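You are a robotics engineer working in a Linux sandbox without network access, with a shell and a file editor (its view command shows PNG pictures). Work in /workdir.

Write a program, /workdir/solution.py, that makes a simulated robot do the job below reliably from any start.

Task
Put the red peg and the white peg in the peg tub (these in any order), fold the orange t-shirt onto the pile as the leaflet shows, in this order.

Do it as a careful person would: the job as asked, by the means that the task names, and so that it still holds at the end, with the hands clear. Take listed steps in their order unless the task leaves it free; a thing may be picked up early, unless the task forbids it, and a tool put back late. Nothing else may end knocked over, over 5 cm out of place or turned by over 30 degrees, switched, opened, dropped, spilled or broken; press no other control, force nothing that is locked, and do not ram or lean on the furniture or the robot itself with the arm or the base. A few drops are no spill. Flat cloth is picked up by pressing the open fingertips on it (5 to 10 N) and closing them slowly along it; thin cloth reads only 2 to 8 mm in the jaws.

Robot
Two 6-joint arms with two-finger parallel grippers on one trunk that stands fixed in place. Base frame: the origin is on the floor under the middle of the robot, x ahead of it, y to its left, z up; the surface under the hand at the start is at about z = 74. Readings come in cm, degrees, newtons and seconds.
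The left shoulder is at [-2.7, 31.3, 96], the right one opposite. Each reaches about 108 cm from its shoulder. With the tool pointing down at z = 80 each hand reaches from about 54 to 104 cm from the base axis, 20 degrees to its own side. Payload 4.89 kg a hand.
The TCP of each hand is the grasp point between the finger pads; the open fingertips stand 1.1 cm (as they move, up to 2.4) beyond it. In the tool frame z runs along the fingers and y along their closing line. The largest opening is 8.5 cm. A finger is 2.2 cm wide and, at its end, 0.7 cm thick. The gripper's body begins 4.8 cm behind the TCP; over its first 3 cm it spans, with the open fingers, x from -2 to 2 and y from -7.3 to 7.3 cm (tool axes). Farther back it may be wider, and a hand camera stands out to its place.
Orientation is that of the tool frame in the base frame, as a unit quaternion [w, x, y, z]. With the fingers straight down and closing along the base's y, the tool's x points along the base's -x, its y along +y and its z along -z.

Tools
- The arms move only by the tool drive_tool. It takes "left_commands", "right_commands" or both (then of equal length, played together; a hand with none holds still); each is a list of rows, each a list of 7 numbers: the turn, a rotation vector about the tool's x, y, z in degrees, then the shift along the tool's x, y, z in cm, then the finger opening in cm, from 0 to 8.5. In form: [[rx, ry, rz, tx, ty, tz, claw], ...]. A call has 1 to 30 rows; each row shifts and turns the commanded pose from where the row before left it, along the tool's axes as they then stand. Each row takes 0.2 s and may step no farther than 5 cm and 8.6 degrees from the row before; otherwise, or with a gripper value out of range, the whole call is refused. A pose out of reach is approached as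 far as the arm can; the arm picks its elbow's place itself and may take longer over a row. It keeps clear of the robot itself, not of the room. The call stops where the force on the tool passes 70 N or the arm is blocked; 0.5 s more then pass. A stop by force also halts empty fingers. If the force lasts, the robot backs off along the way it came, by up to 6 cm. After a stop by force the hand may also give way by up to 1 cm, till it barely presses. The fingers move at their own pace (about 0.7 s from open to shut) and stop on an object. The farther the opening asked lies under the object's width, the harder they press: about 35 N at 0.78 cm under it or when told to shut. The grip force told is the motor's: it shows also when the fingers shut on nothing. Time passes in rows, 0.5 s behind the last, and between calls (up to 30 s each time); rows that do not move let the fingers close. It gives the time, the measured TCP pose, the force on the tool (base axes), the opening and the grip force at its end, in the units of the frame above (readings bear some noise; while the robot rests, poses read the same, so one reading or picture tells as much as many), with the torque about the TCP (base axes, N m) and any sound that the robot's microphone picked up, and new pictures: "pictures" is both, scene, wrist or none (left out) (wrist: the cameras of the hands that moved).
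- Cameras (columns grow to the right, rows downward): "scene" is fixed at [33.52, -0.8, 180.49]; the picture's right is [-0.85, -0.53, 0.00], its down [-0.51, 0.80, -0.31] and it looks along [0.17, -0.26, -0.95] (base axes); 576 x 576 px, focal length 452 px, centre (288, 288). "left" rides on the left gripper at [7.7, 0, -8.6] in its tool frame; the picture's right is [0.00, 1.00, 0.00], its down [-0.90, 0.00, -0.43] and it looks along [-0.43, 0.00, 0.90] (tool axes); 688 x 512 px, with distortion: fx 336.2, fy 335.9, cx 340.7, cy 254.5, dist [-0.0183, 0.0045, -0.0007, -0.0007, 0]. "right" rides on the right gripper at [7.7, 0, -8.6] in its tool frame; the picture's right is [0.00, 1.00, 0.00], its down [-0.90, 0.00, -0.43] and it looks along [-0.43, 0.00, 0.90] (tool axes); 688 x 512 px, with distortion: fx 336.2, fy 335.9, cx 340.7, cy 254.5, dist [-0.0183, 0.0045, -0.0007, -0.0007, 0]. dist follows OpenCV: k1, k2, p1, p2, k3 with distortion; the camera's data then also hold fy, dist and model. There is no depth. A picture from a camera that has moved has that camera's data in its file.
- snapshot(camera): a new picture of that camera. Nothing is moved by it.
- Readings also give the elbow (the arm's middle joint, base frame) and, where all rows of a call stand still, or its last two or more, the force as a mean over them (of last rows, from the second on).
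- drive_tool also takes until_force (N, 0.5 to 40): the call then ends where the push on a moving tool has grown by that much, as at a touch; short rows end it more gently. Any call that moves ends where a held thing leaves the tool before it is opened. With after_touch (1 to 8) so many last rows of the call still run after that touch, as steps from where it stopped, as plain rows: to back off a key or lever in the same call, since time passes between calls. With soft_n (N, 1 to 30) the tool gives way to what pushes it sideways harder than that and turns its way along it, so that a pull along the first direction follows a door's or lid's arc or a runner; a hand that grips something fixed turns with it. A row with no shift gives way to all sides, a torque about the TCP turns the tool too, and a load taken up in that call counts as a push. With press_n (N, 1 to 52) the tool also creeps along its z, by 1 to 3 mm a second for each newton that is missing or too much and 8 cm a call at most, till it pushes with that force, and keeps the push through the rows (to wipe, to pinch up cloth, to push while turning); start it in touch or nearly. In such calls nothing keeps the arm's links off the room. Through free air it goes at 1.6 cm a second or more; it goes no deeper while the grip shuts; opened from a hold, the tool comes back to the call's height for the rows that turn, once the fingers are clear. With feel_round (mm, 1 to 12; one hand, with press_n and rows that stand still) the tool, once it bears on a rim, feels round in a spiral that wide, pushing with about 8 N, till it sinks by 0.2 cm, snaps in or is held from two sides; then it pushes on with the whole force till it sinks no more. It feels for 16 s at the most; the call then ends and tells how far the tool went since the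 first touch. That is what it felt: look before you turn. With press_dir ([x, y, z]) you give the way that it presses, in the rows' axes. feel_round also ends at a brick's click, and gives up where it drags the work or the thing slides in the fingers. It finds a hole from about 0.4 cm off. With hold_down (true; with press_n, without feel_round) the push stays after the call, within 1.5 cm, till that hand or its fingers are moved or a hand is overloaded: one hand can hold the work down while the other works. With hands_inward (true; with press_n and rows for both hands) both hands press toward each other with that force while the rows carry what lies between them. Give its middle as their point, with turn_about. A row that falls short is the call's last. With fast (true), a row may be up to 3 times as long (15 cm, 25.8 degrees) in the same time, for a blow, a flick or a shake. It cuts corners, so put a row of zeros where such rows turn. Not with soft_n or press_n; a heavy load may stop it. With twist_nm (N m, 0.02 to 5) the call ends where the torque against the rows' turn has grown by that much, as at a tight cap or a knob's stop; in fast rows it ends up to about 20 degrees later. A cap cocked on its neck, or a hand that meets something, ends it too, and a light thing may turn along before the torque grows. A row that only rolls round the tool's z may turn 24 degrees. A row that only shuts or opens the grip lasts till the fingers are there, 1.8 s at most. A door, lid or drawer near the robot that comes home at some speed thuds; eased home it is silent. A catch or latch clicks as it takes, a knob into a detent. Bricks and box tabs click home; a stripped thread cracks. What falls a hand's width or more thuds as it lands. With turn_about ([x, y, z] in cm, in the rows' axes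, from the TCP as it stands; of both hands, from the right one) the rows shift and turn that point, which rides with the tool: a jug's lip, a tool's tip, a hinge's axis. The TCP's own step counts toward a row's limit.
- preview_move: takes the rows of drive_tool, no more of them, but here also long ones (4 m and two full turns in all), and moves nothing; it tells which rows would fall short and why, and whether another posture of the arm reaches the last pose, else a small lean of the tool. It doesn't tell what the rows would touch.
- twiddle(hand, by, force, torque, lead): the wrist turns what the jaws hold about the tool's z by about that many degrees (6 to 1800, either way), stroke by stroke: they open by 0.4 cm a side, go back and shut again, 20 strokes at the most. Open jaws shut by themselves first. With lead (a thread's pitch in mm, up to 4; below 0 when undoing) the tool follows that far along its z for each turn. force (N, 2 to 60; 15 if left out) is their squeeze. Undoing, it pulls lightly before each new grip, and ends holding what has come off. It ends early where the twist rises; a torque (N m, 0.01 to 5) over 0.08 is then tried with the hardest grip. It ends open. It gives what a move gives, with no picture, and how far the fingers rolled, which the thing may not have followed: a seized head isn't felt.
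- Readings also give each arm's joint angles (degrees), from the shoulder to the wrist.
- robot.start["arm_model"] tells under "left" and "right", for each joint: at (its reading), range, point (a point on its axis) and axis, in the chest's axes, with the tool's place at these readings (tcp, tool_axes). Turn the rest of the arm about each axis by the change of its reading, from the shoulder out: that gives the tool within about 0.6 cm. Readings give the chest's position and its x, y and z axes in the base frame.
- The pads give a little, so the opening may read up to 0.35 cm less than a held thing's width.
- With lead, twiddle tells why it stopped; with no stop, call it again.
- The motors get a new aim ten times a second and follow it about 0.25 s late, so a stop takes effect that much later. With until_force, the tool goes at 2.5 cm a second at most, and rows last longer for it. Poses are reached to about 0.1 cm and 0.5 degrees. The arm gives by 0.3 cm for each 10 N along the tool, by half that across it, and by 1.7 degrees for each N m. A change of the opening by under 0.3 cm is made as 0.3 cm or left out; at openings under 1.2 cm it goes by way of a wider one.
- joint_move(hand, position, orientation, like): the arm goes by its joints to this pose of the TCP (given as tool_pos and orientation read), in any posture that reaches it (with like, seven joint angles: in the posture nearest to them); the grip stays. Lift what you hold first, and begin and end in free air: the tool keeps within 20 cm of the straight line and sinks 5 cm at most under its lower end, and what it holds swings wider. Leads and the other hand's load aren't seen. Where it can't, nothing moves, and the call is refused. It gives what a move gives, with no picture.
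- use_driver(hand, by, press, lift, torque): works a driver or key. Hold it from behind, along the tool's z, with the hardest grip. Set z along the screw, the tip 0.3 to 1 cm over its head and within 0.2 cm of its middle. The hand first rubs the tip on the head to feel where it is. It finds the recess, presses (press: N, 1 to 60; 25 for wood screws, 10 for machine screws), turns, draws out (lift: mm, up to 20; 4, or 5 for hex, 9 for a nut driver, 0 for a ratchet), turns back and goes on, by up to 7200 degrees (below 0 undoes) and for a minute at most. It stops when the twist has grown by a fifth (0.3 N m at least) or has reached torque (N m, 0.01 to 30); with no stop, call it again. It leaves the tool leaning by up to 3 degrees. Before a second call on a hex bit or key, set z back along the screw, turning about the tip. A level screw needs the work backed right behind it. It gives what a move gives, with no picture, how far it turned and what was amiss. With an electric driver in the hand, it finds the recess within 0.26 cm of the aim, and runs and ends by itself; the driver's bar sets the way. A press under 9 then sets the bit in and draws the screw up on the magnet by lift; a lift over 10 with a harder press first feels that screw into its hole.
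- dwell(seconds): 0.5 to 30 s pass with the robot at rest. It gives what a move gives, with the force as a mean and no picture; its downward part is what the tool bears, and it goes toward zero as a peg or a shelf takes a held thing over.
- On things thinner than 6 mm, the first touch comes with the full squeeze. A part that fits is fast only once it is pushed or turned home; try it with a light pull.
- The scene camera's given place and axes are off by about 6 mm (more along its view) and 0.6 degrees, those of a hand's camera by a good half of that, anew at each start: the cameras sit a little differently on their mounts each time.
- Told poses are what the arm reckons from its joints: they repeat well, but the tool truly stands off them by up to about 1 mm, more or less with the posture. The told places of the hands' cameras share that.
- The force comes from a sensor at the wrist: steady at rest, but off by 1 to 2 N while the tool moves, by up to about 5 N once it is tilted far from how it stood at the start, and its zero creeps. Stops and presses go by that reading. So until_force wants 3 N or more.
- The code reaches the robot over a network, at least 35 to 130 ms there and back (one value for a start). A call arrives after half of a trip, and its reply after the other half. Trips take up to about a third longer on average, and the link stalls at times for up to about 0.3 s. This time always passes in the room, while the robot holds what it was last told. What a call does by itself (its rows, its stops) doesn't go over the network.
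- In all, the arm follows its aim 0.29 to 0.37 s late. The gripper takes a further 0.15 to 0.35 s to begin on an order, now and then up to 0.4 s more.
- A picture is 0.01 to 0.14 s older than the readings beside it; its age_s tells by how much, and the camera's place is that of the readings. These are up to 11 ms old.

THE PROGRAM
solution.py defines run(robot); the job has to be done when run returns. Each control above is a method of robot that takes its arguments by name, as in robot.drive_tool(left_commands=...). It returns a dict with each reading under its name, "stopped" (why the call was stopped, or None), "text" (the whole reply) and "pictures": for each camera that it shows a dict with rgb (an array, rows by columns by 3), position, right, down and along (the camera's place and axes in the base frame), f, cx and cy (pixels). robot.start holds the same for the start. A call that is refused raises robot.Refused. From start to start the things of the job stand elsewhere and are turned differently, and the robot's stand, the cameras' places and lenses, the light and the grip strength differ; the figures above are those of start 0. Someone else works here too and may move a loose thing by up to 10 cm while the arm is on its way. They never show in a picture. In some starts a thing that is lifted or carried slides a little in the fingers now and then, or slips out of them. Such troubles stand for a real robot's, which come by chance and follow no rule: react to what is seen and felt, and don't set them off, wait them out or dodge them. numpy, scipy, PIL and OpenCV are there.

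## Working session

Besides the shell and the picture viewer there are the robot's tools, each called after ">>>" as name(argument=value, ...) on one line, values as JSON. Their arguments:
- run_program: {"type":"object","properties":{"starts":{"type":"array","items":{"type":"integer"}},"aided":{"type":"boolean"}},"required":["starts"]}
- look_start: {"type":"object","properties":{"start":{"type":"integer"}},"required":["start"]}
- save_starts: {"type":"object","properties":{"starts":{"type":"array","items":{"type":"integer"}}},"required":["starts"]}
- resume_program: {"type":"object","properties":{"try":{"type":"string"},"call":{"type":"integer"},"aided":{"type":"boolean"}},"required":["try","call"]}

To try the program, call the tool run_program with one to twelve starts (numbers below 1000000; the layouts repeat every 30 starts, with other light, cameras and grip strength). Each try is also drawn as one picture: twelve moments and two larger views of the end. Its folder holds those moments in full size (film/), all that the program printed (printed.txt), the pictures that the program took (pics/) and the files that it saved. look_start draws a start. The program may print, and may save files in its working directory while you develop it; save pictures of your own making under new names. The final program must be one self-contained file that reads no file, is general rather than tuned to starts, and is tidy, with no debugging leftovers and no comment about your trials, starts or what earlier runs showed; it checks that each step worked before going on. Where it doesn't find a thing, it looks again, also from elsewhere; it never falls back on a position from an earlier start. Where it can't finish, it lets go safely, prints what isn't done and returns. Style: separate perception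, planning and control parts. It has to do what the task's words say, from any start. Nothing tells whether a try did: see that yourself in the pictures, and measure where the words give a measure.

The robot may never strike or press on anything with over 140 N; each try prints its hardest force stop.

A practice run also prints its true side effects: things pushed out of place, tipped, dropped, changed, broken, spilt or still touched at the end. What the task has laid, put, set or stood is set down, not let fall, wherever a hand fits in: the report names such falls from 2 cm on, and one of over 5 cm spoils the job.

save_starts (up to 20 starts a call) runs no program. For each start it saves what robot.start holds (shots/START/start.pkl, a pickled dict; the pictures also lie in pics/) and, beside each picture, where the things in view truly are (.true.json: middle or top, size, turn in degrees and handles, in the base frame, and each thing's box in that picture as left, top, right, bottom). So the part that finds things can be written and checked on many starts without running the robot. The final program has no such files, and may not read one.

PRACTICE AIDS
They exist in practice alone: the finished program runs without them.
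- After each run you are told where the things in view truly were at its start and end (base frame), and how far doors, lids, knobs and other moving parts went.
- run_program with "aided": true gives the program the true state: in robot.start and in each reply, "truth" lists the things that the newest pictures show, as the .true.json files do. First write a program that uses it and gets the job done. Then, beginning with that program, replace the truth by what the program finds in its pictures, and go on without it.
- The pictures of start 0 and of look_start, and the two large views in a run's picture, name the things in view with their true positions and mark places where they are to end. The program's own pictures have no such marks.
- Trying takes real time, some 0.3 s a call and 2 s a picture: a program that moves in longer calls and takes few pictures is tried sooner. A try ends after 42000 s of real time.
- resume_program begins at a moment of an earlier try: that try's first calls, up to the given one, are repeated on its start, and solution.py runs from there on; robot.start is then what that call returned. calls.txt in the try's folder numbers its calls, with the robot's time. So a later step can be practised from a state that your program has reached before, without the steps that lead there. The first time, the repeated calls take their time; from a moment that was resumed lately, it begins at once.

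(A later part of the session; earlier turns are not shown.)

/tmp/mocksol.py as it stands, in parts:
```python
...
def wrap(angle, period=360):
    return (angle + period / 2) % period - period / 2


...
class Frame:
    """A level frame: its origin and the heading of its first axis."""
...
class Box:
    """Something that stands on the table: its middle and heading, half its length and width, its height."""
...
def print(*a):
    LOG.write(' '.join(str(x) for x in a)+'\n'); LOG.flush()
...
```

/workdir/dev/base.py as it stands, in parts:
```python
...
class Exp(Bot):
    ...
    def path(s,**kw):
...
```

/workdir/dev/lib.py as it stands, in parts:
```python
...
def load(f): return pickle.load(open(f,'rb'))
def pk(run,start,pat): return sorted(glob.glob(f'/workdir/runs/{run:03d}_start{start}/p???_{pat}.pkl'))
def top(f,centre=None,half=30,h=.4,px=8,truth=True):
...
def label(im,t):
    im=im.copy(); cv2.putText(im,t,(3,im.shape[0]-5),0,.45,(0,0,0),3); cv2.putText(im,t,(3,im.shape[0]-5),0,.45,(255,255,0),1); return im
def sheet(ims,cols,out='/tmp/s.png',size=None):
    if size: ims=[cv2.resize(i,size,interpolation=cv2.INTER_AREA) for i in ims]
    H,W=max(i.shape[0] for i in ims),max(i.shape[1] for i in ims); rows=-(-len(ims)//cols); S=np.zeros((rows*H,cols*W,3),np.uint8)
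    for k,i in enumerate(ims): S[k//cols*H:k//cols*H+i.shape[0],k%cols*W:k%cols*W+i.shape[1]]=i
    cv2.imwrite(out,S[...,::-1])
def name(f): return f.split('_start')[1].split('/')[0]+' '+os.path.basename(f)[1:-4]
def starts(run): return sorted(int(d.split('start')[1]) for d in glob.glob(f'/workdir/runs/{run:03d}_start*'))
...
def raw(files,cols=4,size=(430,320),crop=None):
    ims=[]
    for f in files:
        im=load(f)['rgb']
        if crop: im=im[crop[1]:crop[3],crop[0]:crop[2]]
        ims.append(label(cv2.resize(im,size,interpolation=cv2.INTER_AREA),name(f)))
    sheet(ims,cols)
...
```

```bash
cd /workdir; cat > /tmp/a.py <<'E'
from lib import *
ims=[]
for s in (209,182,184,186,193,197):
    fs=sorted(pk(14,s,'s5_*')+pk(14,s,'s6_*'))
    fs=[f for f in fs if load(f)['truth'].get('orange t-shirt',{}).get('centre',[0,0,0])[2]>3.5]
    for f in (fs[0],fs[-1]):
        p=load(f); T=p['truth']; P=T['pile']; S=T['orange t-shirt']
        print(name(f),'pile',np.round(P['centre'],1),round(P['yaw'],1),'pile0',np.round(T['pile0']['centre'],1) if 'pile0' in T else None,round(T['pile0']['yaw'],1) if 'pile0' in T else None,{k:np.round(v,1).tolist() for k,v in S.items() if k not in('name','box','own_corners','corners')})
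        c=P['centre'][:2]; im=top(f,centre=c,half=17,h=5.2,px=12)
        B=Box(Frame(c,wrap(P['yaw']+90,180)),np.array([11.45,9.45]),0)
        pts=np.int32([[(c[1]+17-q[1])*12,(c[0]+17-q[0])*12] for q in B.corners]); cv2.polylines(im,[pts],True,(0,0,0),1)
        ims.append(label(im,name(f)))
sheet(ims,4)
E
dev/py /tmp/a.py
```

```text
209 088_s5_right pile [ 15.3 -10.8   3.1] -86.0 pile0 [ 16.5 -10.2   1. ] -89.0 {'centre': [14.2, -9.3, 5.6], 'top_z': 81.6, 'lies_open': 0.3, 'neck': [25.6, -9.8, 4.3]}
209 089_s6_right pile [ 15.3 -10.8   3.1] -86.0 pile0 [ 16.5 -10.2   1. ] -89.0 {'centre': [14.2, -9.3, 5.6], 'top_z': 81.6, 'lies_open': 0.3, 'neck': [25.6, -9.8, 4.3]}
182 078_s5_right pile [ 15.2 -11.2   3.1] -84.0 pile0 [ 16.5 -10.3   1. ] -87.0 {'centre': [14.8, -10.2, 5.7], 'top_z': 82.1, 'lies_open': 0.3, 'neck': [26.6, -7.7, 4.1]}
182 090_s6_right pile [ 14.9 -11.2   3.1] -84.0 pile0 [ 16.2 -10.3   1. ] -87.0 {'centre': [14.9, -11.2, 5.7], 'top_z': 81.9, 'lies_open': 0.3, 'neck': [25.9, -9.3, 4.4]}
184 073_s5_right pile [13.9 -8.   3.1] -78.5 pile0 [15.  -6.8  1. ] -80.5 {'centre': [12.9, -8.6, 5.4], 'top_z': 82.2, 'lies_open': 0.3, 'neck': [24.7, -7.1, 4.3]}
184 085_s6_right pile [14.1 -8.   3.1] -78.5 pile0 [15.1 -6.7  1. ] -80.5 {'centre': [15.5, -8.8, 5.2], 'top_z': 82.0, 'lies_open': 0.3, 'neck': [26.7, -9.2, 3.2]}
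186 103_s5_right pile [ 15.6 -11.4   3.1] -88.5 pile0 [ 16.6 -11.    1. ] -90.5 {'centre': [13.7, -11.9, 5.6], 'top_z': 82.1, 'lies_open': 0.3, 'neck': [25.7, -14.6, 4.3]}
186 104_s6_right pile [ 15.6 -11.4   3.1] -88.5 pile0 [ 16.6 -11.    1. ] -90.5 {'centre': [13.7, -11.9, 5.6], 'top_z': 82.1, 'lies_open': 0.3, 'neck': [25.7, -14.6, 4.3]}
193 091_s5_right pile [14.8 -9.8  3.1] -85.0 pile0 [16.  -9.1  1. ] -88.0 {'centre': [12.6, -9.9, 5.5], 'top_z': 81.8, 'lies_open': 0.3, 'neck': [22.8, -9.5, 5.4]}
193 092_s6_right pile [14.8 -9.8  3.1] -85.0 pile0 [16.  -9.1  1. ] -88.0 {'centre': [12.6, -9.9, 5.5], 'top_z': 81.8, 'lies_open': 0.3, 'neck': [22.8, -9.5, 5.4]}
197 084_s5_right pile [ 14.9 -10.2   3.1] -87.0 pile0 [16.1 -9.6  1. ] -90.0 {'centre': [14.8, -10.6, 5.5], 'top_z': 81.8, 'lies_open': 0.3, 'neck': [24.8, -9.7, 6.5]}
197 085_s6_right pile [ 14.9 -10.2   3.1] -87.0 pile0 [16.1 -9.6  1. ] -90.0 {'centre': [14.8, -10.6, 5.5], 'top_z': 81.8, 'lies_open': 0.3, 'neck': [24.8, -9.7, 6.5]}
```

View /tmp/s.png

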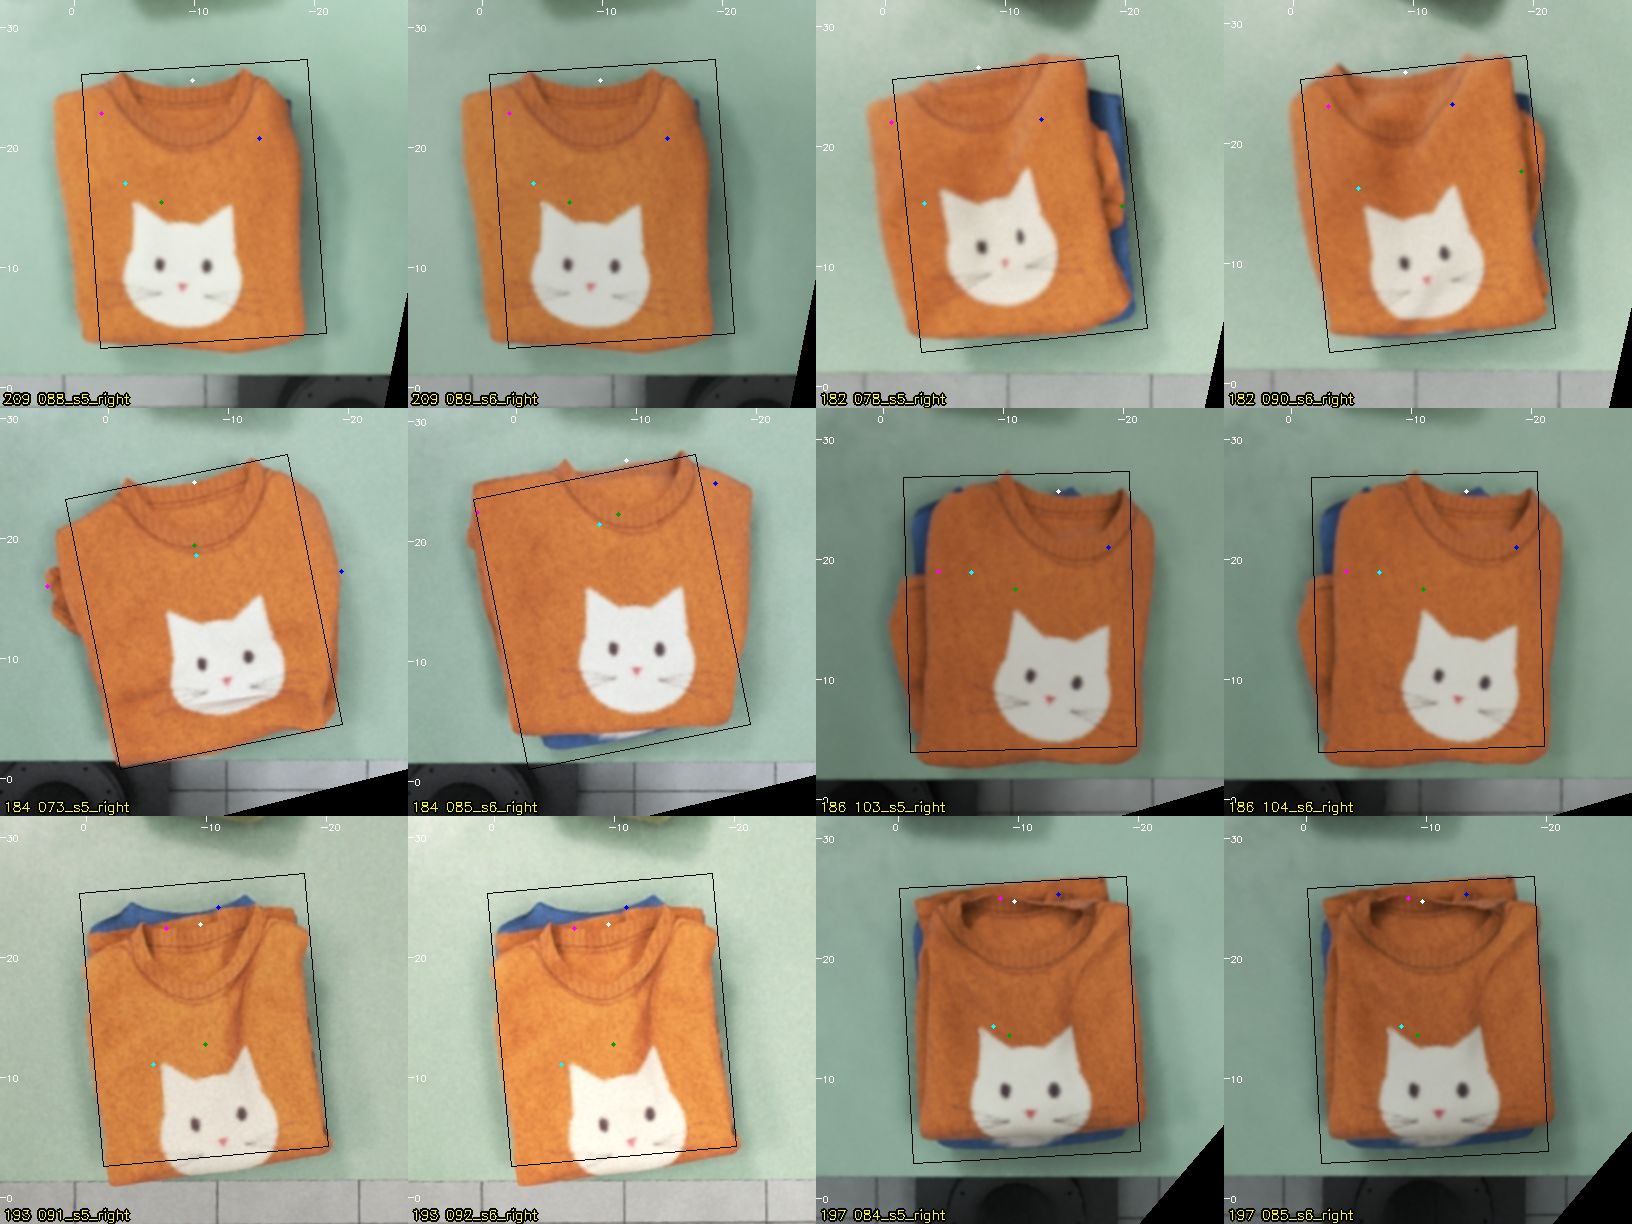

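```bash
cd /workdir; grep "truth s2" runs/014_start187/log.txt | cut -c1-330; grep -h PILE runs/014_start*/log.txt; cat > /tmp/a.py <<'E'
from lib import *
raw(pk(14,187,'s2x*')+pk(14,187,'s2swing*')+pk(14,187,'s2_*')[-1:],cols=4)
E
dev/py /tmp/a.py
```

```text
   truth s2 {'centre': [22.6, 22.7, 1.2], 'corners': [[28.2, 4.1, 0.7], [24.8, 46.3, 0.7], [11.0, 38.5, 0.2], [10.9, 9.7, 0.9]], 'top_z': 78.2, 'own_corners': [[12.1, 10.0, 0.2], [11.0, 38.5, 0.2], [24.8, 44.7, 0.8], [25.2, 4.2, 2.0]], 'lies_open': 0.44, 'neck': [21.6, 23.4, 0.6]}
   truth s2x0 {'centre': [22.6, 22.7, 1.2], 'corners': [[28.2, 4.1, 0.7], [24.8, 46.3, 0.7], [11.0, 38.5, 0.2], [10.8, 9.6, 0.5]], 'top_z': 78.2, 'own_corners': [[11.9, 10.2, 0.2], [11.0, 38.5, 0.2], [24.8, 44.7, 0.8], [25.2, 4.2, 2.0]], 'lies_open': 0.44, 'neck': [21.6, 23.4, 0.6]}
   truth s2x0 {'centre': [22.6, 22.7, 1.2], 'corners': [[28.2, 4.1, 0.7], [24.8, 46.3, 0.7], [11.0, 38.5, 0.2], [10.8, 9.6, 0.5]], 'top_z': 78.2, 'own_corners': [[11.9, 10.2, 0.2], [11.0, 38.5, 0.2], [24.8, 44.7, 0.8], [25.2, 4.2, 2.0]], 'lies_open': 0.44, 'neck': [21.6, 23.4, 0.6]}
   truth s2x1 {'centre': [22.1, 23.0, 1.2], 'corners': [[27.4, 4.1, 0.9], [24.8, 46.6, 0.6], [11.5, 38.6, 0.4], [12.0, 8.4, 0.1]], 'top_z': 78.2, 'own_corners': [[12.1, 10.2, 0.1], [11.0, 37.9, 1.0], [24.5, 45.0, 0.4], [24.5, 4.2, 1.8]], 'lies_open': 0.43, 'neck': [21.1, 23.6, 0.6]}
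   truth s2x1 {'centre': [22.1, 23.0, 1.2], 'corners': [[27.4, 4.1, 0.9], [24.8, 46.6, 0.6], [11.5, 38.6, 0.4], [12.0, 8.4, 0.1]], 'top_z': 78.2, 'own_corners': [[12.1, 10.2, 0.1], [11.0, 37.9, 1.0], [24.5, 45.0, 0.4], [24.5, 4.2, 1.8]], 'lies_open': 0.43, 'neck': [21.1, 23.6, 0.6]}
   truth s2swing {'centre': [31.9, 25.0, 2.0], 'corners': [[45.4, 41.5, 1.4], [19.0, 40.0, 10.7], [19.9, 8.5, 10.6], [43.6, 7.5, 1.0]], 'top_z': 85.9, 'own_corners': [[20.2, 9.8, 10.2], [18.6, 39.2, 10.8], [38.1, 44.3, 0.1], [38.9, 7.7, 1.0]], 'lies_open': 0.69, 'neck': [48.8, 25.1, 0.2]}
   truth s2x2 {'centre': [23.8, 24.2, 0.6], 'corners': [[38.8, 7.8, 0.4], [38.5, 41.2, 1.5], [2.8, 40.0, 1.4], [3.5, 8.1, 1.0]], 'top_z': 77.2, 'own_corners': [[3.4, 9.7, 0.9], [2.1, 39.2, 1.8], [32.5, 44.0, 0.1], [32.0, 6.3, 1.0]], 'lies_open': 0.89, 'neck': [42.6, 23.8, 0.2]}
   truth s2x2 {'centre': [23.8, 24.2, 0.6], 'corners': [[38.8, 7.8, 0.4], [38.5, 41.2, 1.5], [2.8, 40.0, 1.4], [3.5, 8.1, 1.0]], 'top_z': 77.2, 'own_corners': [[3.4, 9.7, 0.9], [2.1, 39.2, 1.8], [32.5, 44.0, 0.1], [32.0, 6.3, 1.0]], 'lies_open': 0.89, 'neck': [42.6, 23.8, 0.2]}
   truth s2 {'centre': [17.8, 28.7, 0.3], 'corners': [[32.8, 45.3, 1.3], [-2.1, 43.1, -4.3], [-1.3, 13.9, -2.8], [30.9, 9.9, 0.9]], 'top_z': 77.4, 'own_corners': [[-1.1, 14.8, -4.6], [-1.1, 43.6, -4.6], [25.7, 48.4, 0.1], [25.5, 8.9, 0.8]], 'lies_open': 0.85, 'neck': [36.6, 28.6, 0.2]}
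PILE [14.1, -11.7] 5.2 [22.9, 18.9] true [14.7, -11.8, 3.1] 5.5
PILE [14.1, -11.8] 5.1 [22.9, 18.9] true [14.7, -11.8, 3.1] 5.5
PILE [14.2, -11.8] 5.2 [22.8, 18.8] true [14.7, -11.8, 3.1] 5.5
PILE [13.8, -9.4] 0.2 [22.8, 18.9] true [13.9, -9.3, 3.1] 0.0
PILE [13.6, -9.4] 0.4 [22.7, 18.9] true [13.9, -9.3, 3.1] 0.0
PILE [13.7, -9.4] -1.0 [22.7, 18.9] true [13.9, -9.5, 3.1] -1.0
PILE [15.0, -11.1] 5.2 [22.9, 18.9] true [15.2, -11.2, 3.1] 6.0
PILE [15.1, -11.1] 5.0 [22.7, 18.9] true [15.2, -11.2, 3.1] 6.0
PILE [15.0, -11.1] 5.3 [22.9, 19.0] true [15.2, -11.2, 3.1] 6.0
PILE [15.8, -8.7] 3.5 [23.0, 19.0] true [15.8, -9.0, 3.1] 3.5
PILE [15.7, -8.6] 3.7 [23.1, 19.0] true [15.8, -9.0, 3.1] 3.5
PILE [15.8, -8.5] 3.3 [23.0, 19.1] true [15.8, -9.0, 3.1] 3.5
PILE [15.5, -11.2] 1.2 [22.8, 19.0] true [15.6, -11.4, 3.1] 1.5
PILE [15.3, -11.3] 1.7 [22.8, 18.9] true [15.6, -11.4, 3.1] 1.5
PILE [15.4, -11.3] 1.7 [22.8, 18.9] true [15.6, -11.4, 3.1] 1.5
PILE [14.1, -10.2] 0.4 [23.0, 18.9] true [14.1, -10.6, 3.1] 1.0
PILE [13.9, -10.3] 0.8 [22.8, 18.9] true [14.1, -10.6, 3.1] 1.0
PILE [14.2, -10.3] -0.6 [22.8, 18.9] true [14.6, -10.5, 3.1] -1.0
PILE [13.0, -10.7] 3.3 [22.3, 18.6] true [13.5, -10.5, 3.1] 3.0
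PILE [13.0, -10.6] 2.8 [22.3, 18.5] true [13.5, -10.5, 3.1] 3.0
PILE [13.1, -10.7] 3.1 [22.3, 18.6] true [13.5, -10.5, 3.1] 3.0
PILE [14.2, -9.5] 4.3 [23.2, 19.1] true [14.8, -9.8, 3.1] 5.0
PILE [14.2, -9.5] 4.4 [23.0, 19.1] true [14.8, -9.8, 3.1] 5.0
PILE [14.2, -9.5] 4.5 [23.1, 19.1] true [14.8, -9.8, 3.1] 5.0
PILE [15.2, -10.7] 6.2 [22.6, 18.7] true [15.4, -10.7, 3.1] 6.0
PILE [15.2, -10.7] 6.2 [22.6, 18.7] true [15.4, -10.7, 3.1] 6.0
PILE [15.2, -10.7] 5.8 [22.6, 18.7] true [15.4, -10.7, 3.1] 6.0
PILE [15.0, -10.3] 2.8 [22.8, 18.8] true [14.9, -10.2, 3.1] 3.0
PILE [14.8, -10.3] 2.7 [22.6, 18.8] true [14.9, -10.2, 3.1] 3.0
PILE [14.8, -10.2] 2.7 [22.7, 18.9] true [14.9, -10.2, 3.1] 3.0
PILE [15.4, -11.1] 2.3 [23.2, 19.3] true [15.2, -11.1, 3.1] 2.0
PILE [15.2, -11.1] 2.7 [23.1, 19.1] true [15.2, -11.1, 3.1] 2.0
PILE [15.2, -11.1] 2.8 [23.1, 19.2] true [15.2, -11.1, 3.1] 2.0
PILE [14.9, -10.0] 3.5 [22.8, 18.8] true [15.3, -10.8, 3.1] 4.0
PILE [14.7, -10.0] 4.0 [22.9, 18.8] true [15.3, -10.8, 3.1] 4.0
PILE [14.8, -10.0] 4.2 [22.9, 18.9] true [15.3, -10.8, 3.1] 4.0
```

View /tmp/s.png

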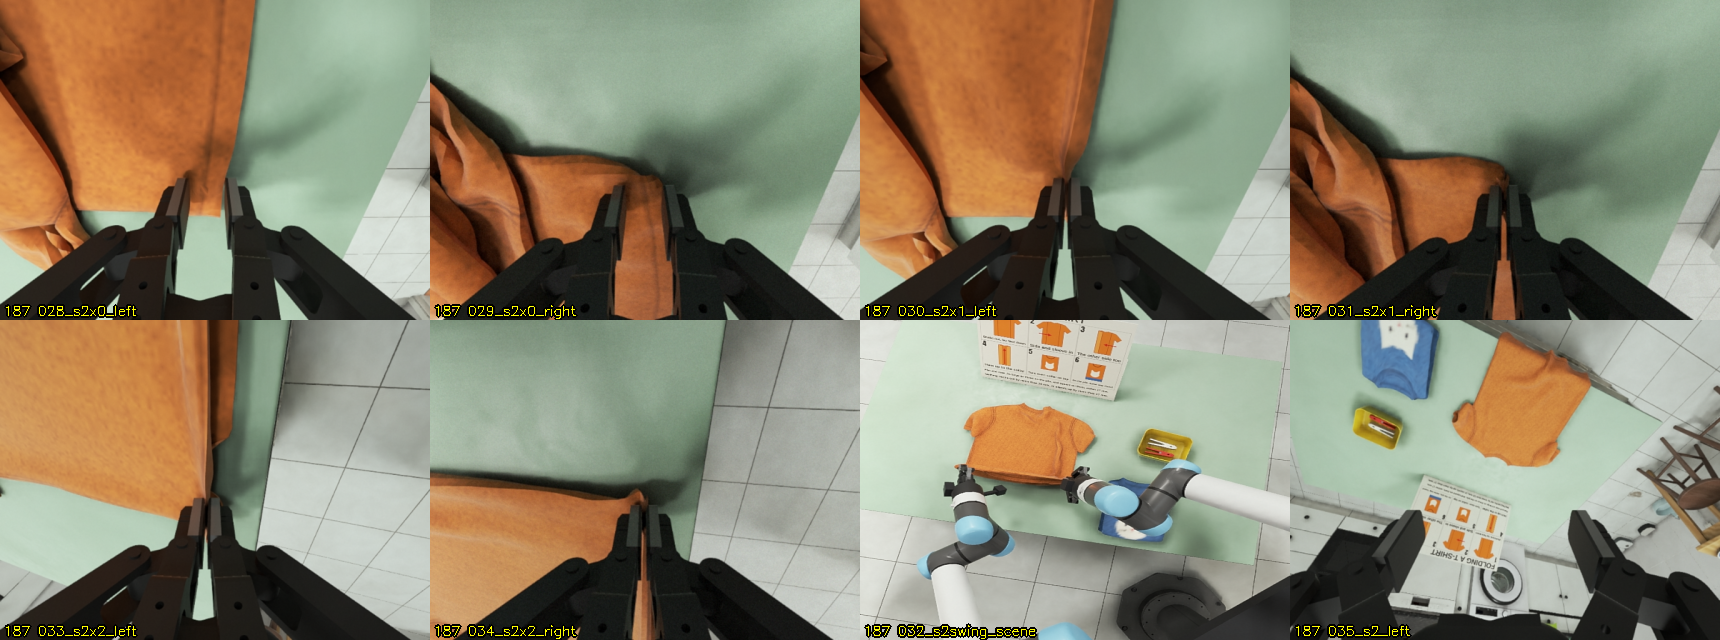

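```bash
cd /workdir; cat > /tmp/a.py <<'E'
from lib import *
for f in sorted(glob.glob('/workdir/runs/014_start184/p0[67]*.pkl'))+sorted(glob.glob('/workdir/runs/014_start184/p08*.pkl')):
    p=load(f); T=p['truth']
    print(name(f),p['time'],[(k,np.round(T[k]['centre'],1).tolist(),round(T[k]['yaw'],1)) for k in ('pile','pile0') if k in T], np.round(T['orange t-shirt']['neck'],1) if 'orange t-shirt' in T else '')
E
dev/py /tmp/a.py; awk '/picture 62 /,/picture 74 /' runs/014_start184/log.txt | grep -v "truth\|picture" | cut -c1-250; cat runs/014_start184/printed.txt | tail -20
```

```text
184 060_s4_left None [] [26.9 26.8  0.2]
184 061_s4_right None [('pile', [15.8, -9.0, 3.1], np.float64(-86.5)), ('pile0', [17.0, -8.3, 1.0], np.float64(-89.5))] [26.9 26.8  0.2]
184 062_s5_left None [] [26.9 26.8  0.2]
184 063_s5x0_left None [('pile', [15.8, -9.0, 3.1], np.float64(-86.5)), ('pile0', [17.0, -8.3, 1.0], np.float64(-89.5))] [26.9 26.8  0.2]
184 064_s5x0_right None [('pile', [15.8, -9.0, 3.1], np.float64(-86.5)), ('pile0', [17.0, -8.3, 1.0], np.float64(-89.5))] [26.9 26.8  0.2]
184 065_s5x1_left None [('pile', [15.8, -9.0, 3.1], np.float64(-86.5)), ('pile0', [17.0, -8.3, 1.0], np.float64(-89.5))] [27.2 27.2  0.2]
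184 066_s5x1_right None [('pile', [15.8, -9.0, 3.1], np.float64(-86.5)), ('pile0', [17.0, -8.3, 1.0], np.float64(-89.5))] [27.2 27.2  0.2]
184 067_s5hang_scene None [('pile', [15.8, -9.0, 3.1], np.float64(-86.5)), ('pile0', [17.0, -8.3, 1.0], np.float64(-89.5))] [27.2 27.2  0.2]
184 068_s5hang_left None [('pile', [15.8, -9.0, 3.1], np.float64(-86.5)), ('pile0', [17.0, -8.3, 1.0], np.float64(-89.5))] [27.2 27.2  0.2]
184 069_s5hang_scene None [('pile', [15.8, -9.0, 3.1], np.float64(-86.5))] [ 28.2 -12.2   2.4]
184 070_s5hang_left None [('pile', [15.8, -9.0, 3.1], np.float64(-86.5))] [ 28.2 -12.2   2.5]
184 071_s5x2_left None [('pile', [13.9, -8.0, 3.1], np.float64(-78.5)), ('pile0', [15.0, -6.8, 1.0], np.float64(-80.5))] [24.7 -7.1  4.3]
184 072_s5x2_right None [('pile', [13.9, -8.0, 3.1], np.float64(-78.5)), ('pile0', [15.0, -6.8, 1.0], np.float64(-80.5))] [24.7 -7.1  4.3]
184 073_s5_right None [('pile', [13.9, -8.0, 3.1], np.float64(-78.5)), ('pile0', [15.0, -6.8, 1.0], np.float64(-80.5))] [24.7 -7.1  4.3]
184 074_s6_right None [('pile', [13.9, -8.0, 3.1], np.float64(-78.5)), ('pile0', [15.0, -6.8, 1.0], np.float64(-80.5))] [24.7 -7.1  4.3]
184 075_s6x0_left None [('pile', [13.9, -8.0, 3.1], np.float64(-78.5)), ('pile0', [15.0, -6.8, 1.0], np.float64(-80.5))] [24.7 -7.3  4.3]
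184 076_s6x0_right None [('pile', [13.9, -8.0, 3.1], np.float64(-78.5)), ('pile0', [15.0, -6.8, 1.0], np.float64(-80.5))] [24.7 -7.3  4.3]
184 077_s6x1_left None [('pile', [14.1, -8.0, 3.1], np.float64(-78.5)), ('pile0', [15.1, -6.7, 1.0], np.float64(-80.5))] [24.5 -7.6  4.4]
184 078_s6x1_right None [('pile', [14.1, -8.0, 3.1], np.float64(-78.5)), ('pile0', [15.1, -6.7, 1.0], np.float64(-80.5))] [24.5 -7.6  4.4]
184 079_s6hang_scene None [('pile', [14.1, -8.0, 3.1], np.float64(-78.5)), ('pile0', [15.1, -6.7, 1.0], np.float64(-80.5))] [24.5 -7.6  4.4]
184 080_s6hang_left None [('pile', [14.1, -8.0, 3.1], np.float64(-78.5)), ('pile0', [15.1, -6.7, 1.0], np.float64(-80.5))] [24.5 -7.6  4.4]
184 081_s6hang_scene None [('pile', [14.1, -8.0, 3.1], np.float64(-78.5)), ('pile0', [15.1, -6.7, 1.0], np.float64(-80.5))] [27.4 -8.3  1.7]
184 082_s6hang_left None [('pile', [14.1, -8.0, 3.1], np.float64(-78.5)), ('pile0', [15.1, -6.7, 1.0], np.float64(-80.5))] [27.7 -8.3  1.8]
184 083_s6x2_left None [('pile', [14.1, -8.0, 3.1], np.float64(-78.5)), ('pile0', [15.1, -6.7, 1.0], np.float64(-80.5))] [26.6 -9.2  3.2]
184 084_s6x2_right None [('pile', [14.1, -8.0, 3.1], np.float64(-78.5)), ('pile0', [15.1, -6.7, 1.0], np.float64(-80.5))] [26.6 -9.2  3.2]
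184 085_s6_right None [('pile', [14.1, -8.0, 3.1], np.float64(-78.5)), ('pile0', [15.1, -6.7, 1.0], np.float64(-80.5))] [26.7 -9.2  3.2]
MEAS s5 up False floor 0.0 at [16.4, 25.5] -2.0 off goal [1.6, 0.0] -0.1 len 22.7 ends [22.4, 22.8] 
     left [9.5, 9.4, 9.4, 9.3, 9.4] 
     right [-9.5, -9.6, -9.4, -9.3, -9.4]
   plan s5 2.5 cost 60.7 pen 0 {'l': [6.4, 32.5, 178.0], 'r': [6.2, 19.1, 178.0]} to [15.8, -8.5, 3.3] 30.5s
   plan s5 2.5 cost 60.7 pen 0 {'l': [6.4, 32.5, 178.0], 'r': [6.2, 19.1, 178.0]} to [15.8, -8.5, 3.3] 30.6s
   PREVIEW right hand would fall short: row 25, 28 (row 25: the arm would meet the other arm; short by 1.8 cm and 0.0 degrees; another posture of the arm reaches the last pose)
   plan s5 4.0 cost 80.8 pen 0 {'l': [6.4, 32.5, 178.0], 'r': [6.2, 19.1, 178.0]} to [15.8, -8.5, 3.3] 31.5s
  t=316.1 real=4376 n=21   l:[6.5, 32.5, 7.2, -91.9, 11.5, -8.7] w=4.85 F=[0.1, 0.4, 0.6] r:[6.4, 19.2, 7.4, -91.9, 12.8, 23.8] w=4.35 F=[-0.6, -0.4, 1.3]
  t=318.4 real=4431 n=3   l:[6.4, 32.4, 1.2, -92.4, 11.9, -8.5] w=4.85 F=[-0.4, 0.9, 0.3] r:[6.2, 19.0, 1.1, -91.9, 12.9, 23.8] w=4.35 F=[0.2, -0.1, 1.1]
  t=321.4 real=4567 n=11 {'press_n': 7}  l:[8.9, 32.3, 0.6, -92.3, 12.3, -8.6] w=0.77 F=[-1.7, 0.1, 6.0] r:[8.4, 19.0, 0.7, -92.0, 13.4, 23.7] w=0.68 F=[-2.3, 0.8, 7.0]
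  t=329.1 real=4889 n=30   l:[18.5, 1.5, 25.9, 25.4, 7.7, -12.1] w=0.71 F=[-0.3, 0.6, -0.3] r:[30.3, 7.2, 26.1, 25.0, -28.8, 3.9] w=0.53 F=[0.2, 1.5, -0.3]
  t=332.6 real=5035 n=14   l:[24.1, -14.8, 21.1, 93.4, 38.7, -27.5] w=0.68 F=[-0.1, 3.9, 1.3] r:[23.2, -1.4, 21.5, 93.3, -33.4, -22.2] w=0.48 F=[0.1, 0.1, -0.7]
  t=335.1 real=5159 n=8   l:[8.4, -15.7, 5.9, 93.1, 34.3, -33.6] w=0.68 F=[-0.3, 4.2, 2.0] r:[7.7, -2.3, 6.0, 93.3, -39.3, -20.0] w=0.48 F=[1.1, 0.5, 2.8]
  t=336.6 real=5234 n=2   l:[8.4, -15.7, 5.9, 93.1, 34.3, -33.6] w=2.48 F=[-0.5, 3.2, 1.7] r:[7.7, -2.2, 5.9, 93.3, -39.3, -20.0] w=2.48 F=[-1.0, 1.4, 2.2]
  t=337.9 real=5295 n=3   l:[4.4, -15.9, 5.9, 93.4, 32.7, -35.1] w=2.48 F=[-0.1, 3.5, 1.8] r:[3.7, -2.5, 5.9, 93.1, -38.1, -21.0] w=2.48 F=[1.9, 1.5, 2.9]
  t=339.7 real=5369 n=2   l:[4.4, -15.9, 5.9, 93.3, 32.6, -35.3] w=3.6 F=[-0.1, 3.4, 1.7] r:[3.6, -2.5, 5.9, 92.9, -38.4, -21.2] w=3.64 F=[-0.5, 0.9, 2.7]
  t=340.8 real=5403 n=2   l:[4.4, -16.0, 12.9, 93.4, 32.7, -35.1] w=3.6 F=[-0.7, 2.7, 1.1] r:[3.6, -2.5, 12.9, 93.0, -38.4, -21.3] w=3.6 F=[-0.4, 1.0, -0.3]
  t=348.2 real=5424 n=30   l:[5.0, 45.5, 28.2, 58.8, -0.3, -0.2] w=3.6 F=[0.2, -0.6, -0.1] r:[16.2, -13.8, 28.3, 32.5, 0.0, 0.0] w=8.48 F=[0.2, -1.1, 0.2]
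  t=351.8 real=5436 n=13   l:[15.9, 98.4, 37.9, 39.4, -0.1, -0.0] w=3.6 F=[0.2, -0.2, -0.1] r:[20.9, -7.3, 38.2, 14.3, -9.5, -2.5] w=8.48 F=[-0.7, 0.3, -0.3]
MEAS s5 up True floor 4.2 at [14.1, -7.6] 11.8 off goal [-1.7, 1.0] 8.6 len 23.5 ends [23.5, 23.4] misfit 4.2 ['its size is not that of the pile', 'its edges are off those of the pile'] 
     left [9.7, 10.3, 11.1, 11.9, 11.5, 7.4] 
     right [-9.4, -10.4, -11.2, -11.9, -11.5, -8.6]
  t=353.1 real=5442 n=2   l:[15.7, 98.3, 38.1, 39.4, -0.3, 0.0] w=3.6 F=[0.3, -0.3, -0.5] r:[21.0, -7.3, 38.3, 13.7, -10.1, -2.3] w=8.48 F=[0.1, -0.3, -0.1]
```

```bash
cd /workdir; cat > /tmp/a.py <<'E'
from lib import *
# unexplained moves of anything between consecutive pictures
for run in (10,12,13,14):
  for s in starts(run):
    last={}
    for f in sorted(glob.glob(f'/workdir/runs/{run:03d}_start{s}/p???_*.pkl')):
        p=load(f); T=p['truth']; tag=os.path.basename(f).split('_')[1]
        if int(os.path.basename(f)[1:4])<3: continue
        for k,v in T.items():
            if 'centre' not in v: continue
            c=np.array(v['centre'])[:2]
            if k in last:
                d=c-last[k][0]
                if k in('pile','pile0') or 'tub' in k or 'leaf' in k:
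                    if np.linalg.norm(d)>1.2: print(run,name(f),k,np.round(d,1),'since',last[k][1],round(v['yaw']-last[k][2],1))
                elif 'shirt' in k:
                    if np.linalg.norm(d)>2.5 and ('x' not in tag or 'x0' in tag) and 'hang' not in tag and 'swing' not in tag and not any(t in last[k][1] for t in('x1','hang','swing')): print(run,name(f),k,np.round(d,1),'since',last[k][1])
            last[k]=(c,name(f),v.get('yaw',0))
E
dev/py /tmp/a.py
```

```text
12 121 043_s3x1_left peg tub [0.2 1.5] since 121 042_s3x0_left -1.0
12 122 004_survey_right orange t-shirt [ 4.6 -0. ] since 122 003_survey_left
12 130 074_s5x2_right pile [ 0.4 -1.8] since 130 073_s5hang_right 4.0
13 151 075_s5x2_left pile [-0.1 -1.3] since 151 074_s5hang_left 6.0
13 152 077_s5hang_scene pile [ 0.2 -3. ] since 152 076_s5x1_right 3.0
13 163 072_s5hang_scene pile [ 0.3 -1.6] since 163 071_s5hang_left 6.0
13 163 074_s5x2_left pile [ 0.2 -1.5] since 163 073_s5hang_left 4.0
13 167 038_s3x0_left peg tub [-0.1  1.5] since 167 035_s2x2_right 4.0
13 167 042_s3x2_left peg tub [ 0.3 11.7] since 167 041_s3x1_right -5.0
13 167 048_s3x2_left peg tub [6.3 0. ] since 167 047_s3x1_left -1.0
13 168 087_s5hang_scene pile [ 0.3 -3.5] since 168 086_s5x1_right 8.0
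13 175 073_s5x0_left pile [1.5 1.1] since 175 072_s5_left 9.0
13 175 075_s5x2_left pile [-1.1  0.4] since 175 074_s5x0_right -8.0
13 175 078_s5x0_left pile [1.9 0.6] since 175 077_s5_left 14.0
13 175 080_s5x1_left pile [-1.3  0.7] since 175 079_s5x0_right -5.0
13 175 080_s5x1_left pile0 [-0.6 -1.4] since 175 079_s5x0_right -1.0
13 175 084_s5_left pile [-0.1 -3.4] since 175 083_s5x2_right -4.0
13 175 085_s5x0_left pile0 [-0.7 -2.7] since 175 083_s5x2_right -3.0
13 175 091_s5_left pile [-0.2 -2.1] since 175 090_s5x2_right -2.0
14 184 071_s5x2_left pile [-1.9  1. ] since 184 070_s5hang_left 8.0
14 184 071_s5x2_left pile0 [-2.   1.5] since 184 068_s5hang_left 9.0
14 187 035_s2_left orange t-shirt [-6.   4.5] since 187 034_s2x2_right
14 187 088_s5hang_scene pile [-1.8 -1.3] since 187 087_s5hang_left 10.0
14 187 088_s5hang_scene pile0 [-1.6 -0.5] since 187 087_s5hang_left 10.0
14 190 034_s3x0_left peg tub [ 1.9 -3.6] since 190 031_s2x2_right 17.0
```

```bash
cd /workdir; cat > /tmp/a.py <<'E'
from lib import *
ims=[]
for s in (209,182,184,186):
    print(s)
    for f in sorted(pk(14,s,'s[56]*')):
        p=load(f); T=p['truth'].get('orange t-shirt')
        if T is None: continue
        c=np.array(T['own_corners']); sp=p['spots']
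        if 'x0' in f: continue
        if 'hang_scene' in f or '_s5_' in f or '_s6_' in f or 'x2_left' in f:
            print('  ',name(f),'hem',np.round(c[:2],1).tolist(),'apart',round(np.linalg.norm(c[0]-c[1]),1),'slv',np.round(c[2:],1).tolist(),'neck',np.round(T['neck'],1),'top',round(T['top_z']-74,1), np.round((sp['left'][:3]+sp['right'][:3])/2,1) if 'hang' in f else '')
        if 'hang_scene' in f and c[:,2].max()>4 and (sp['left'][2]>15):
            m=np.append((sp['left'][:2]+sp['right'][:2])/2,12)-p['position']; d=m@p['along']; x,y=int(p['cx']+p['f']*(m@p['right'])/d),int(p['cy']+p['f']*(m@p['down'])/d)
            ims.append(label(cv2.resize(p['rgb'][max(0,y-100):y+100,max(0,x-100):x+100],(400,400),interpolation=cv2.INTER_CUBIC),name(f)))
sheet(ims,4)
E
dev/py /tmp/a.py
```

```text
209
   209 077_s5_left hem [[26.3, 7.5, 0.5], [25.7, 17.4, 0.7]] apart 9.9 slv [[15.7, 7.9, 1.5], [17.4, 7.3, 1.8]] neck [26.4 10.9  0.2] top 4.5 
   209 082_s5hang_scene hem [[26.6, 7.0, 0.5], [26.3, 17.2, 0.7]] apart 10.2 slv [[16.2, 7.9, 1.6], [17.8, 7.3, 1.8]] neck [26.9 10.5  0.2] top 4.2 [10.  11.1  0.6]
   209 084_s5hang_scene hem [[24.6, -2.2, 4.3], [23.8, -12.8, 4.3]] apart 10.6 slv [[20.8, -7.1, 10.7], [21.7, -4.2, 8.6]] neck [27.4 -8.6  1.4] top 22.6 [21.9 -9.5 19.5]
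   209 086_s5x2_left hem [[22.9, -2.2, 4.8], [20.6, -15.5, 4.8]] apart 13.5 slv [[15.4, -7.3, 5.4], [16.9, -4.4, 5.3]] neck [25.5 -9.9  4.3] top 7.6 
   209 088_s5_right hem [[22.9, -2.2, 4.8], [20.7, -15.4, 4.8]] apart 13.3 slv [[15.4, -7.3, 5.4], [17.0, -4.3, 5.3]] neck [25.6 -9.8  4.3] top 7.6 
   209 089_s6_right hem [[22.9, -2.2, 4.8], [20.7, -15.4, 4.8]] apart 13.3 slv [[15.4, -7.3, 5.4], [17.0, -4.3, 5.3]] neck [25.6 -9.8  4.3] top 7.6 
182
   182 067_s5_left hem [[26.8, 10.7, 0.3], [24.2, 15.6, 0.6]] apart 5.5 slv [[10.1, 20.1, 1.5], [15.4, 6.9, 1.1]] neck [26.3 12.1  0.2] top 4.8 
   182 072_s5hang_scene hem [[25.2, 10.7, 0.5], [22.2, 15.9, 0.6]] apart 6.0 slv [[8.9, 20.1, 0.6], [14.2, 6.8, 1.1]] neck [25.3 11.8  0.2] top 4.0 [ 7.2 12.   0.8]
   182 074_s5hang_scene hem [[22.2, -0.8, 2.8], [24.1, -12.7, 4.3]] apart 12.2 slv [[23.8, -18.9, 14.6], [22.2, -2.3, 11.2]] neck [27.3 -8.   1.3] top 22.9 [ 22.1 -10.4  19.7]
   182 076_s5x2_left hem [[21.9, -0.4, 2.9], [22.2, -13.0, 5.8]] apart 12.9 slv [[15.0, -19.7, 5.8], [15.2, -3.3, 5.9]] neck [26.6 -7.7  4. ] top 8.1 
   182 078_s5_right hem [[22.0, -0.4, 2.9], [22.2, -13.0, 5.8]] apart 12.8 slv [[15.0, -19.7, 5.9], [15.3, -3.2, 6.0]] neck [26.6 -7.7  4.1] top 8.1 
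   182 079_s6_right hem [[22.0, -0.4, 2.9], [22.2, -13.0, 5.8]] apart 12.8 slv [[15.0, -19.7, 5.9], [15.3, -3.2, 6.0]] neck [26.6 -7.7  4.1] top 8.1 
   182 084_s6hang_scene hem [[21.7, 0.1, 3.2], [21.2, -13.3, 6.1]] apart 13.7 slv [[14.2, -20.0, 5.3], [14.0, -3.5, 5.9]] neck [25.  -8.4  4.3] top 7.7 [  6.  -11.2   5. ]
   182 086_s6hang_scene hem [[26.2, -3.6, 2.8], [24.6, -12.9, 4.9]] apart 9.6 slv [[23.9, -18.5, 9.5], [23.2, -4.5, 10.8]] neck [27.  -9.6  1.6] top 23.0 [ 22.5 -10.5  20.7]
   182 088_s6x2_left hem [[22.9, -2.9, 6.1], [23.2, -13.3, 5.1]] apart 10.4 slv [[17.6, -19.0, 6.0], [16.2, -5.3, 5.7]] neck [25.8 -9.2  4.6] top 7.9 
   182 090_s6_right hem [[23.1, -2.9, 6.1], [23.2, -13.2, 5.1]] apart 10.4 slv [[17.6, -19.0, 6.0], [16.2, -5.4, 5.7]] neck [25.9 -9.3  4.4] top 7.9 
184
   184 062_s5_left hem [[25.6, 20.8, 1.3], [25.4, 27.8, 0.4]] apart 7.1 slv [[15.5, 20.6, 1.1], [16.7, 27.0, 0.7]] neck [26.9 26.8  0.2] top 3.9 
   184 067_s5hang_scene hem [[25.8, 20.9, 1.0], [25.7, 28.2, 0.4]] apart 7.3 slv [[15.9, 20.8, 1.1], [17.1, 27.1, 0.7]] neck [27.2 27.2  0.2] top 3.6 [ 8.7 25.6  0.7]
   184 069_s5hang_scene hem [[23.1, 1.0, 4.0], [23.1, -19.3, 3.6]] apart 20.3 slv [[23.5, -9.0, 6.7], [24.1, -9.3, 7.6]] neck [ 28.2 -12.2   2.4] top 23.8 [23.6 -8.1 21.3]
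   184 071_s5x2_left hem [[15.9, 5.2, 3.6], [17.3, -19.4, 0.3]] apart 24.9 slv [[19.4, -7.2, 4.9], [18.5, -7.4, 5.2]] neck [24.7 -7.1  4.3] top 8.2 
   184 073_s5_right hem [[16.0, 5.1, 3.4], [17.3, -19.4, 0.3]] apart 24.7 slv [[19.4, -7.2, 4.8], [18.6, -7.3, 5.2]] neck [24.7 -7.1  4.3] top 8.2 
   184 074_s6_right hem [[16.0, 5.1, 3.4], [17.3, -19.4, 0.3]] apart 24.7 slv [[19.4, -7.2, 4.8], [18.6, -7.3, 5.2]] neck [24.7 -7.1  4.3] top 8.2 
   184 079_s6hang_scene hem [[16.1, 5.1, 3.4], [17.1, -19.2, 0.2]] apart 24.5 slv [[19.6, -7.3, 4.8], [18.7, -7.5, 5.1]] neck [24.5 -7.6  4.4] top 7.9 [ 5.7 -9.5  4.9]
   184 081_s6hang_scene hem [[24.6, 3.3, 4.7], [24.5, -17.2, 2.8]] apart 20.6 slv [[24.6, -7.6, 6.6], [23.0, -6.4, 6.8]] neck [27.4 -8.3  1.7] top 24.3 [24.  -8.  22.5]
   184 083_s6x2_left hem [[22.3, 3.3, 4.5], [24.8, -16.6, 1.6]] apart 20.3 slv [[22.1, -8.5, 4.9], [21.3, -6.9, 4.7]] neck [26.6 -9.2  3.2] top 8.0 
   184 085_s6_right hem [[22.4, 3.3, 4.5], [24.8, -16.5, 1.6]] apart 20.2 slv [[22.2, -8.5, 4.9], [21.4, -6.9, 4.7]] neck [26.7 -9.2  3.2] top 8.0 
186
   186 081_s5_left hem [[21.5, 16.4, 2.2], [26.0, 26.9, 1.6]] apart 11.5 slv [[17.0, 22.3, 1.4], [18.4, 18.3, 1.1]] neck [26.8 23.2  0.2] top 6.3 
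   186 086_s5hang_scene hem [[19.7, 16.0, 2.3], [24.6, 27.0, 1.7]] apart 12.0 slv [[16.2, 22.3, 1.4], [17.7, 18.3, 1.1]] neck [26.1 23.4  0.2] top 5.7 [ 6.5 23.4  0.7]
   186 088_s5hang_scene hem [[21.3, 27.5, 2.2], [33.7, 30.6, 0.1]] apart 12.9 slv [[27.0, 29.5, 6.1], [22.2, 29.4, 3.9]] neck [28.1 35.2  0.2] top 19.8 [27.9 29.5 17.5]
   186 090_s5x2_left hem [[22.4, 22.6, 0.6], [34.8, 27.5, 0.2]] apart 13.3 slv [[29.0, 22.3, 1.5], [23.7, 23.2, 1.7]] neck [28.4 32.3  0.3] top 3.9 
   186 092_s5_left hem [[22.4, 22.6, 0.5], [34.9, 27.5, 0.2]] apart 13.4 slv [[29.0, 22.4, 1.5], [23.6, 23.3, 1.7]] neck [28.4 32.5  0.3] top 4.0 
   186 097_s5hang_scene hem [[22.6, 21.3, 0.5], [35.3, 26.3, 0.2]] apart 13.6 slv [[29.3, 21.2, 1.5], [23.9, 21.8, 1.7]] neck [28.5 30.4  0.2] top 3.8 [32.4 11.   0.5]
   186 099_s5hang_scene hem [[22.3, -4.2, 7.5], [23.5, -17.3, 4.3]] apart 13.5 slv [[22.6, -10.6, 10.7], [23.2, -6.2, 9.2]] neck [ 27.4 -12.1   2.4] top 25.6 [ 23.9 -11.1  22.7]
   186 101_s5x2_left hem [[19.0, -4.6, 4.5], [21.0, -18.8, 4.8]] apart 14.3 slv [[17.4, -11.0, 5.2], [18.8, -7.5, 5.9]] neck [ 25.7 -14.7   4.3] top 8.1 
   186 103_s5_right hem [[19.0, -4.6, 4.5], [21.0, -18.8, 4.7]] apart 14.3 slv [[17.5, -11.0, 5.2], [18.9, -7.4, 5.9]] neck [ 25.7 -14.6   4.3] top 8.1 
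   186 104_s6_right hem [[19.0, -4.6, 4.5], [21.0, -18.8, 4.7]] apart 14.3 slv [[17.5, -11.0, 5.2], [18.9, -7.4, 5.9]] neck [ 25.7 -14.6   4.3] top 8.1 
```

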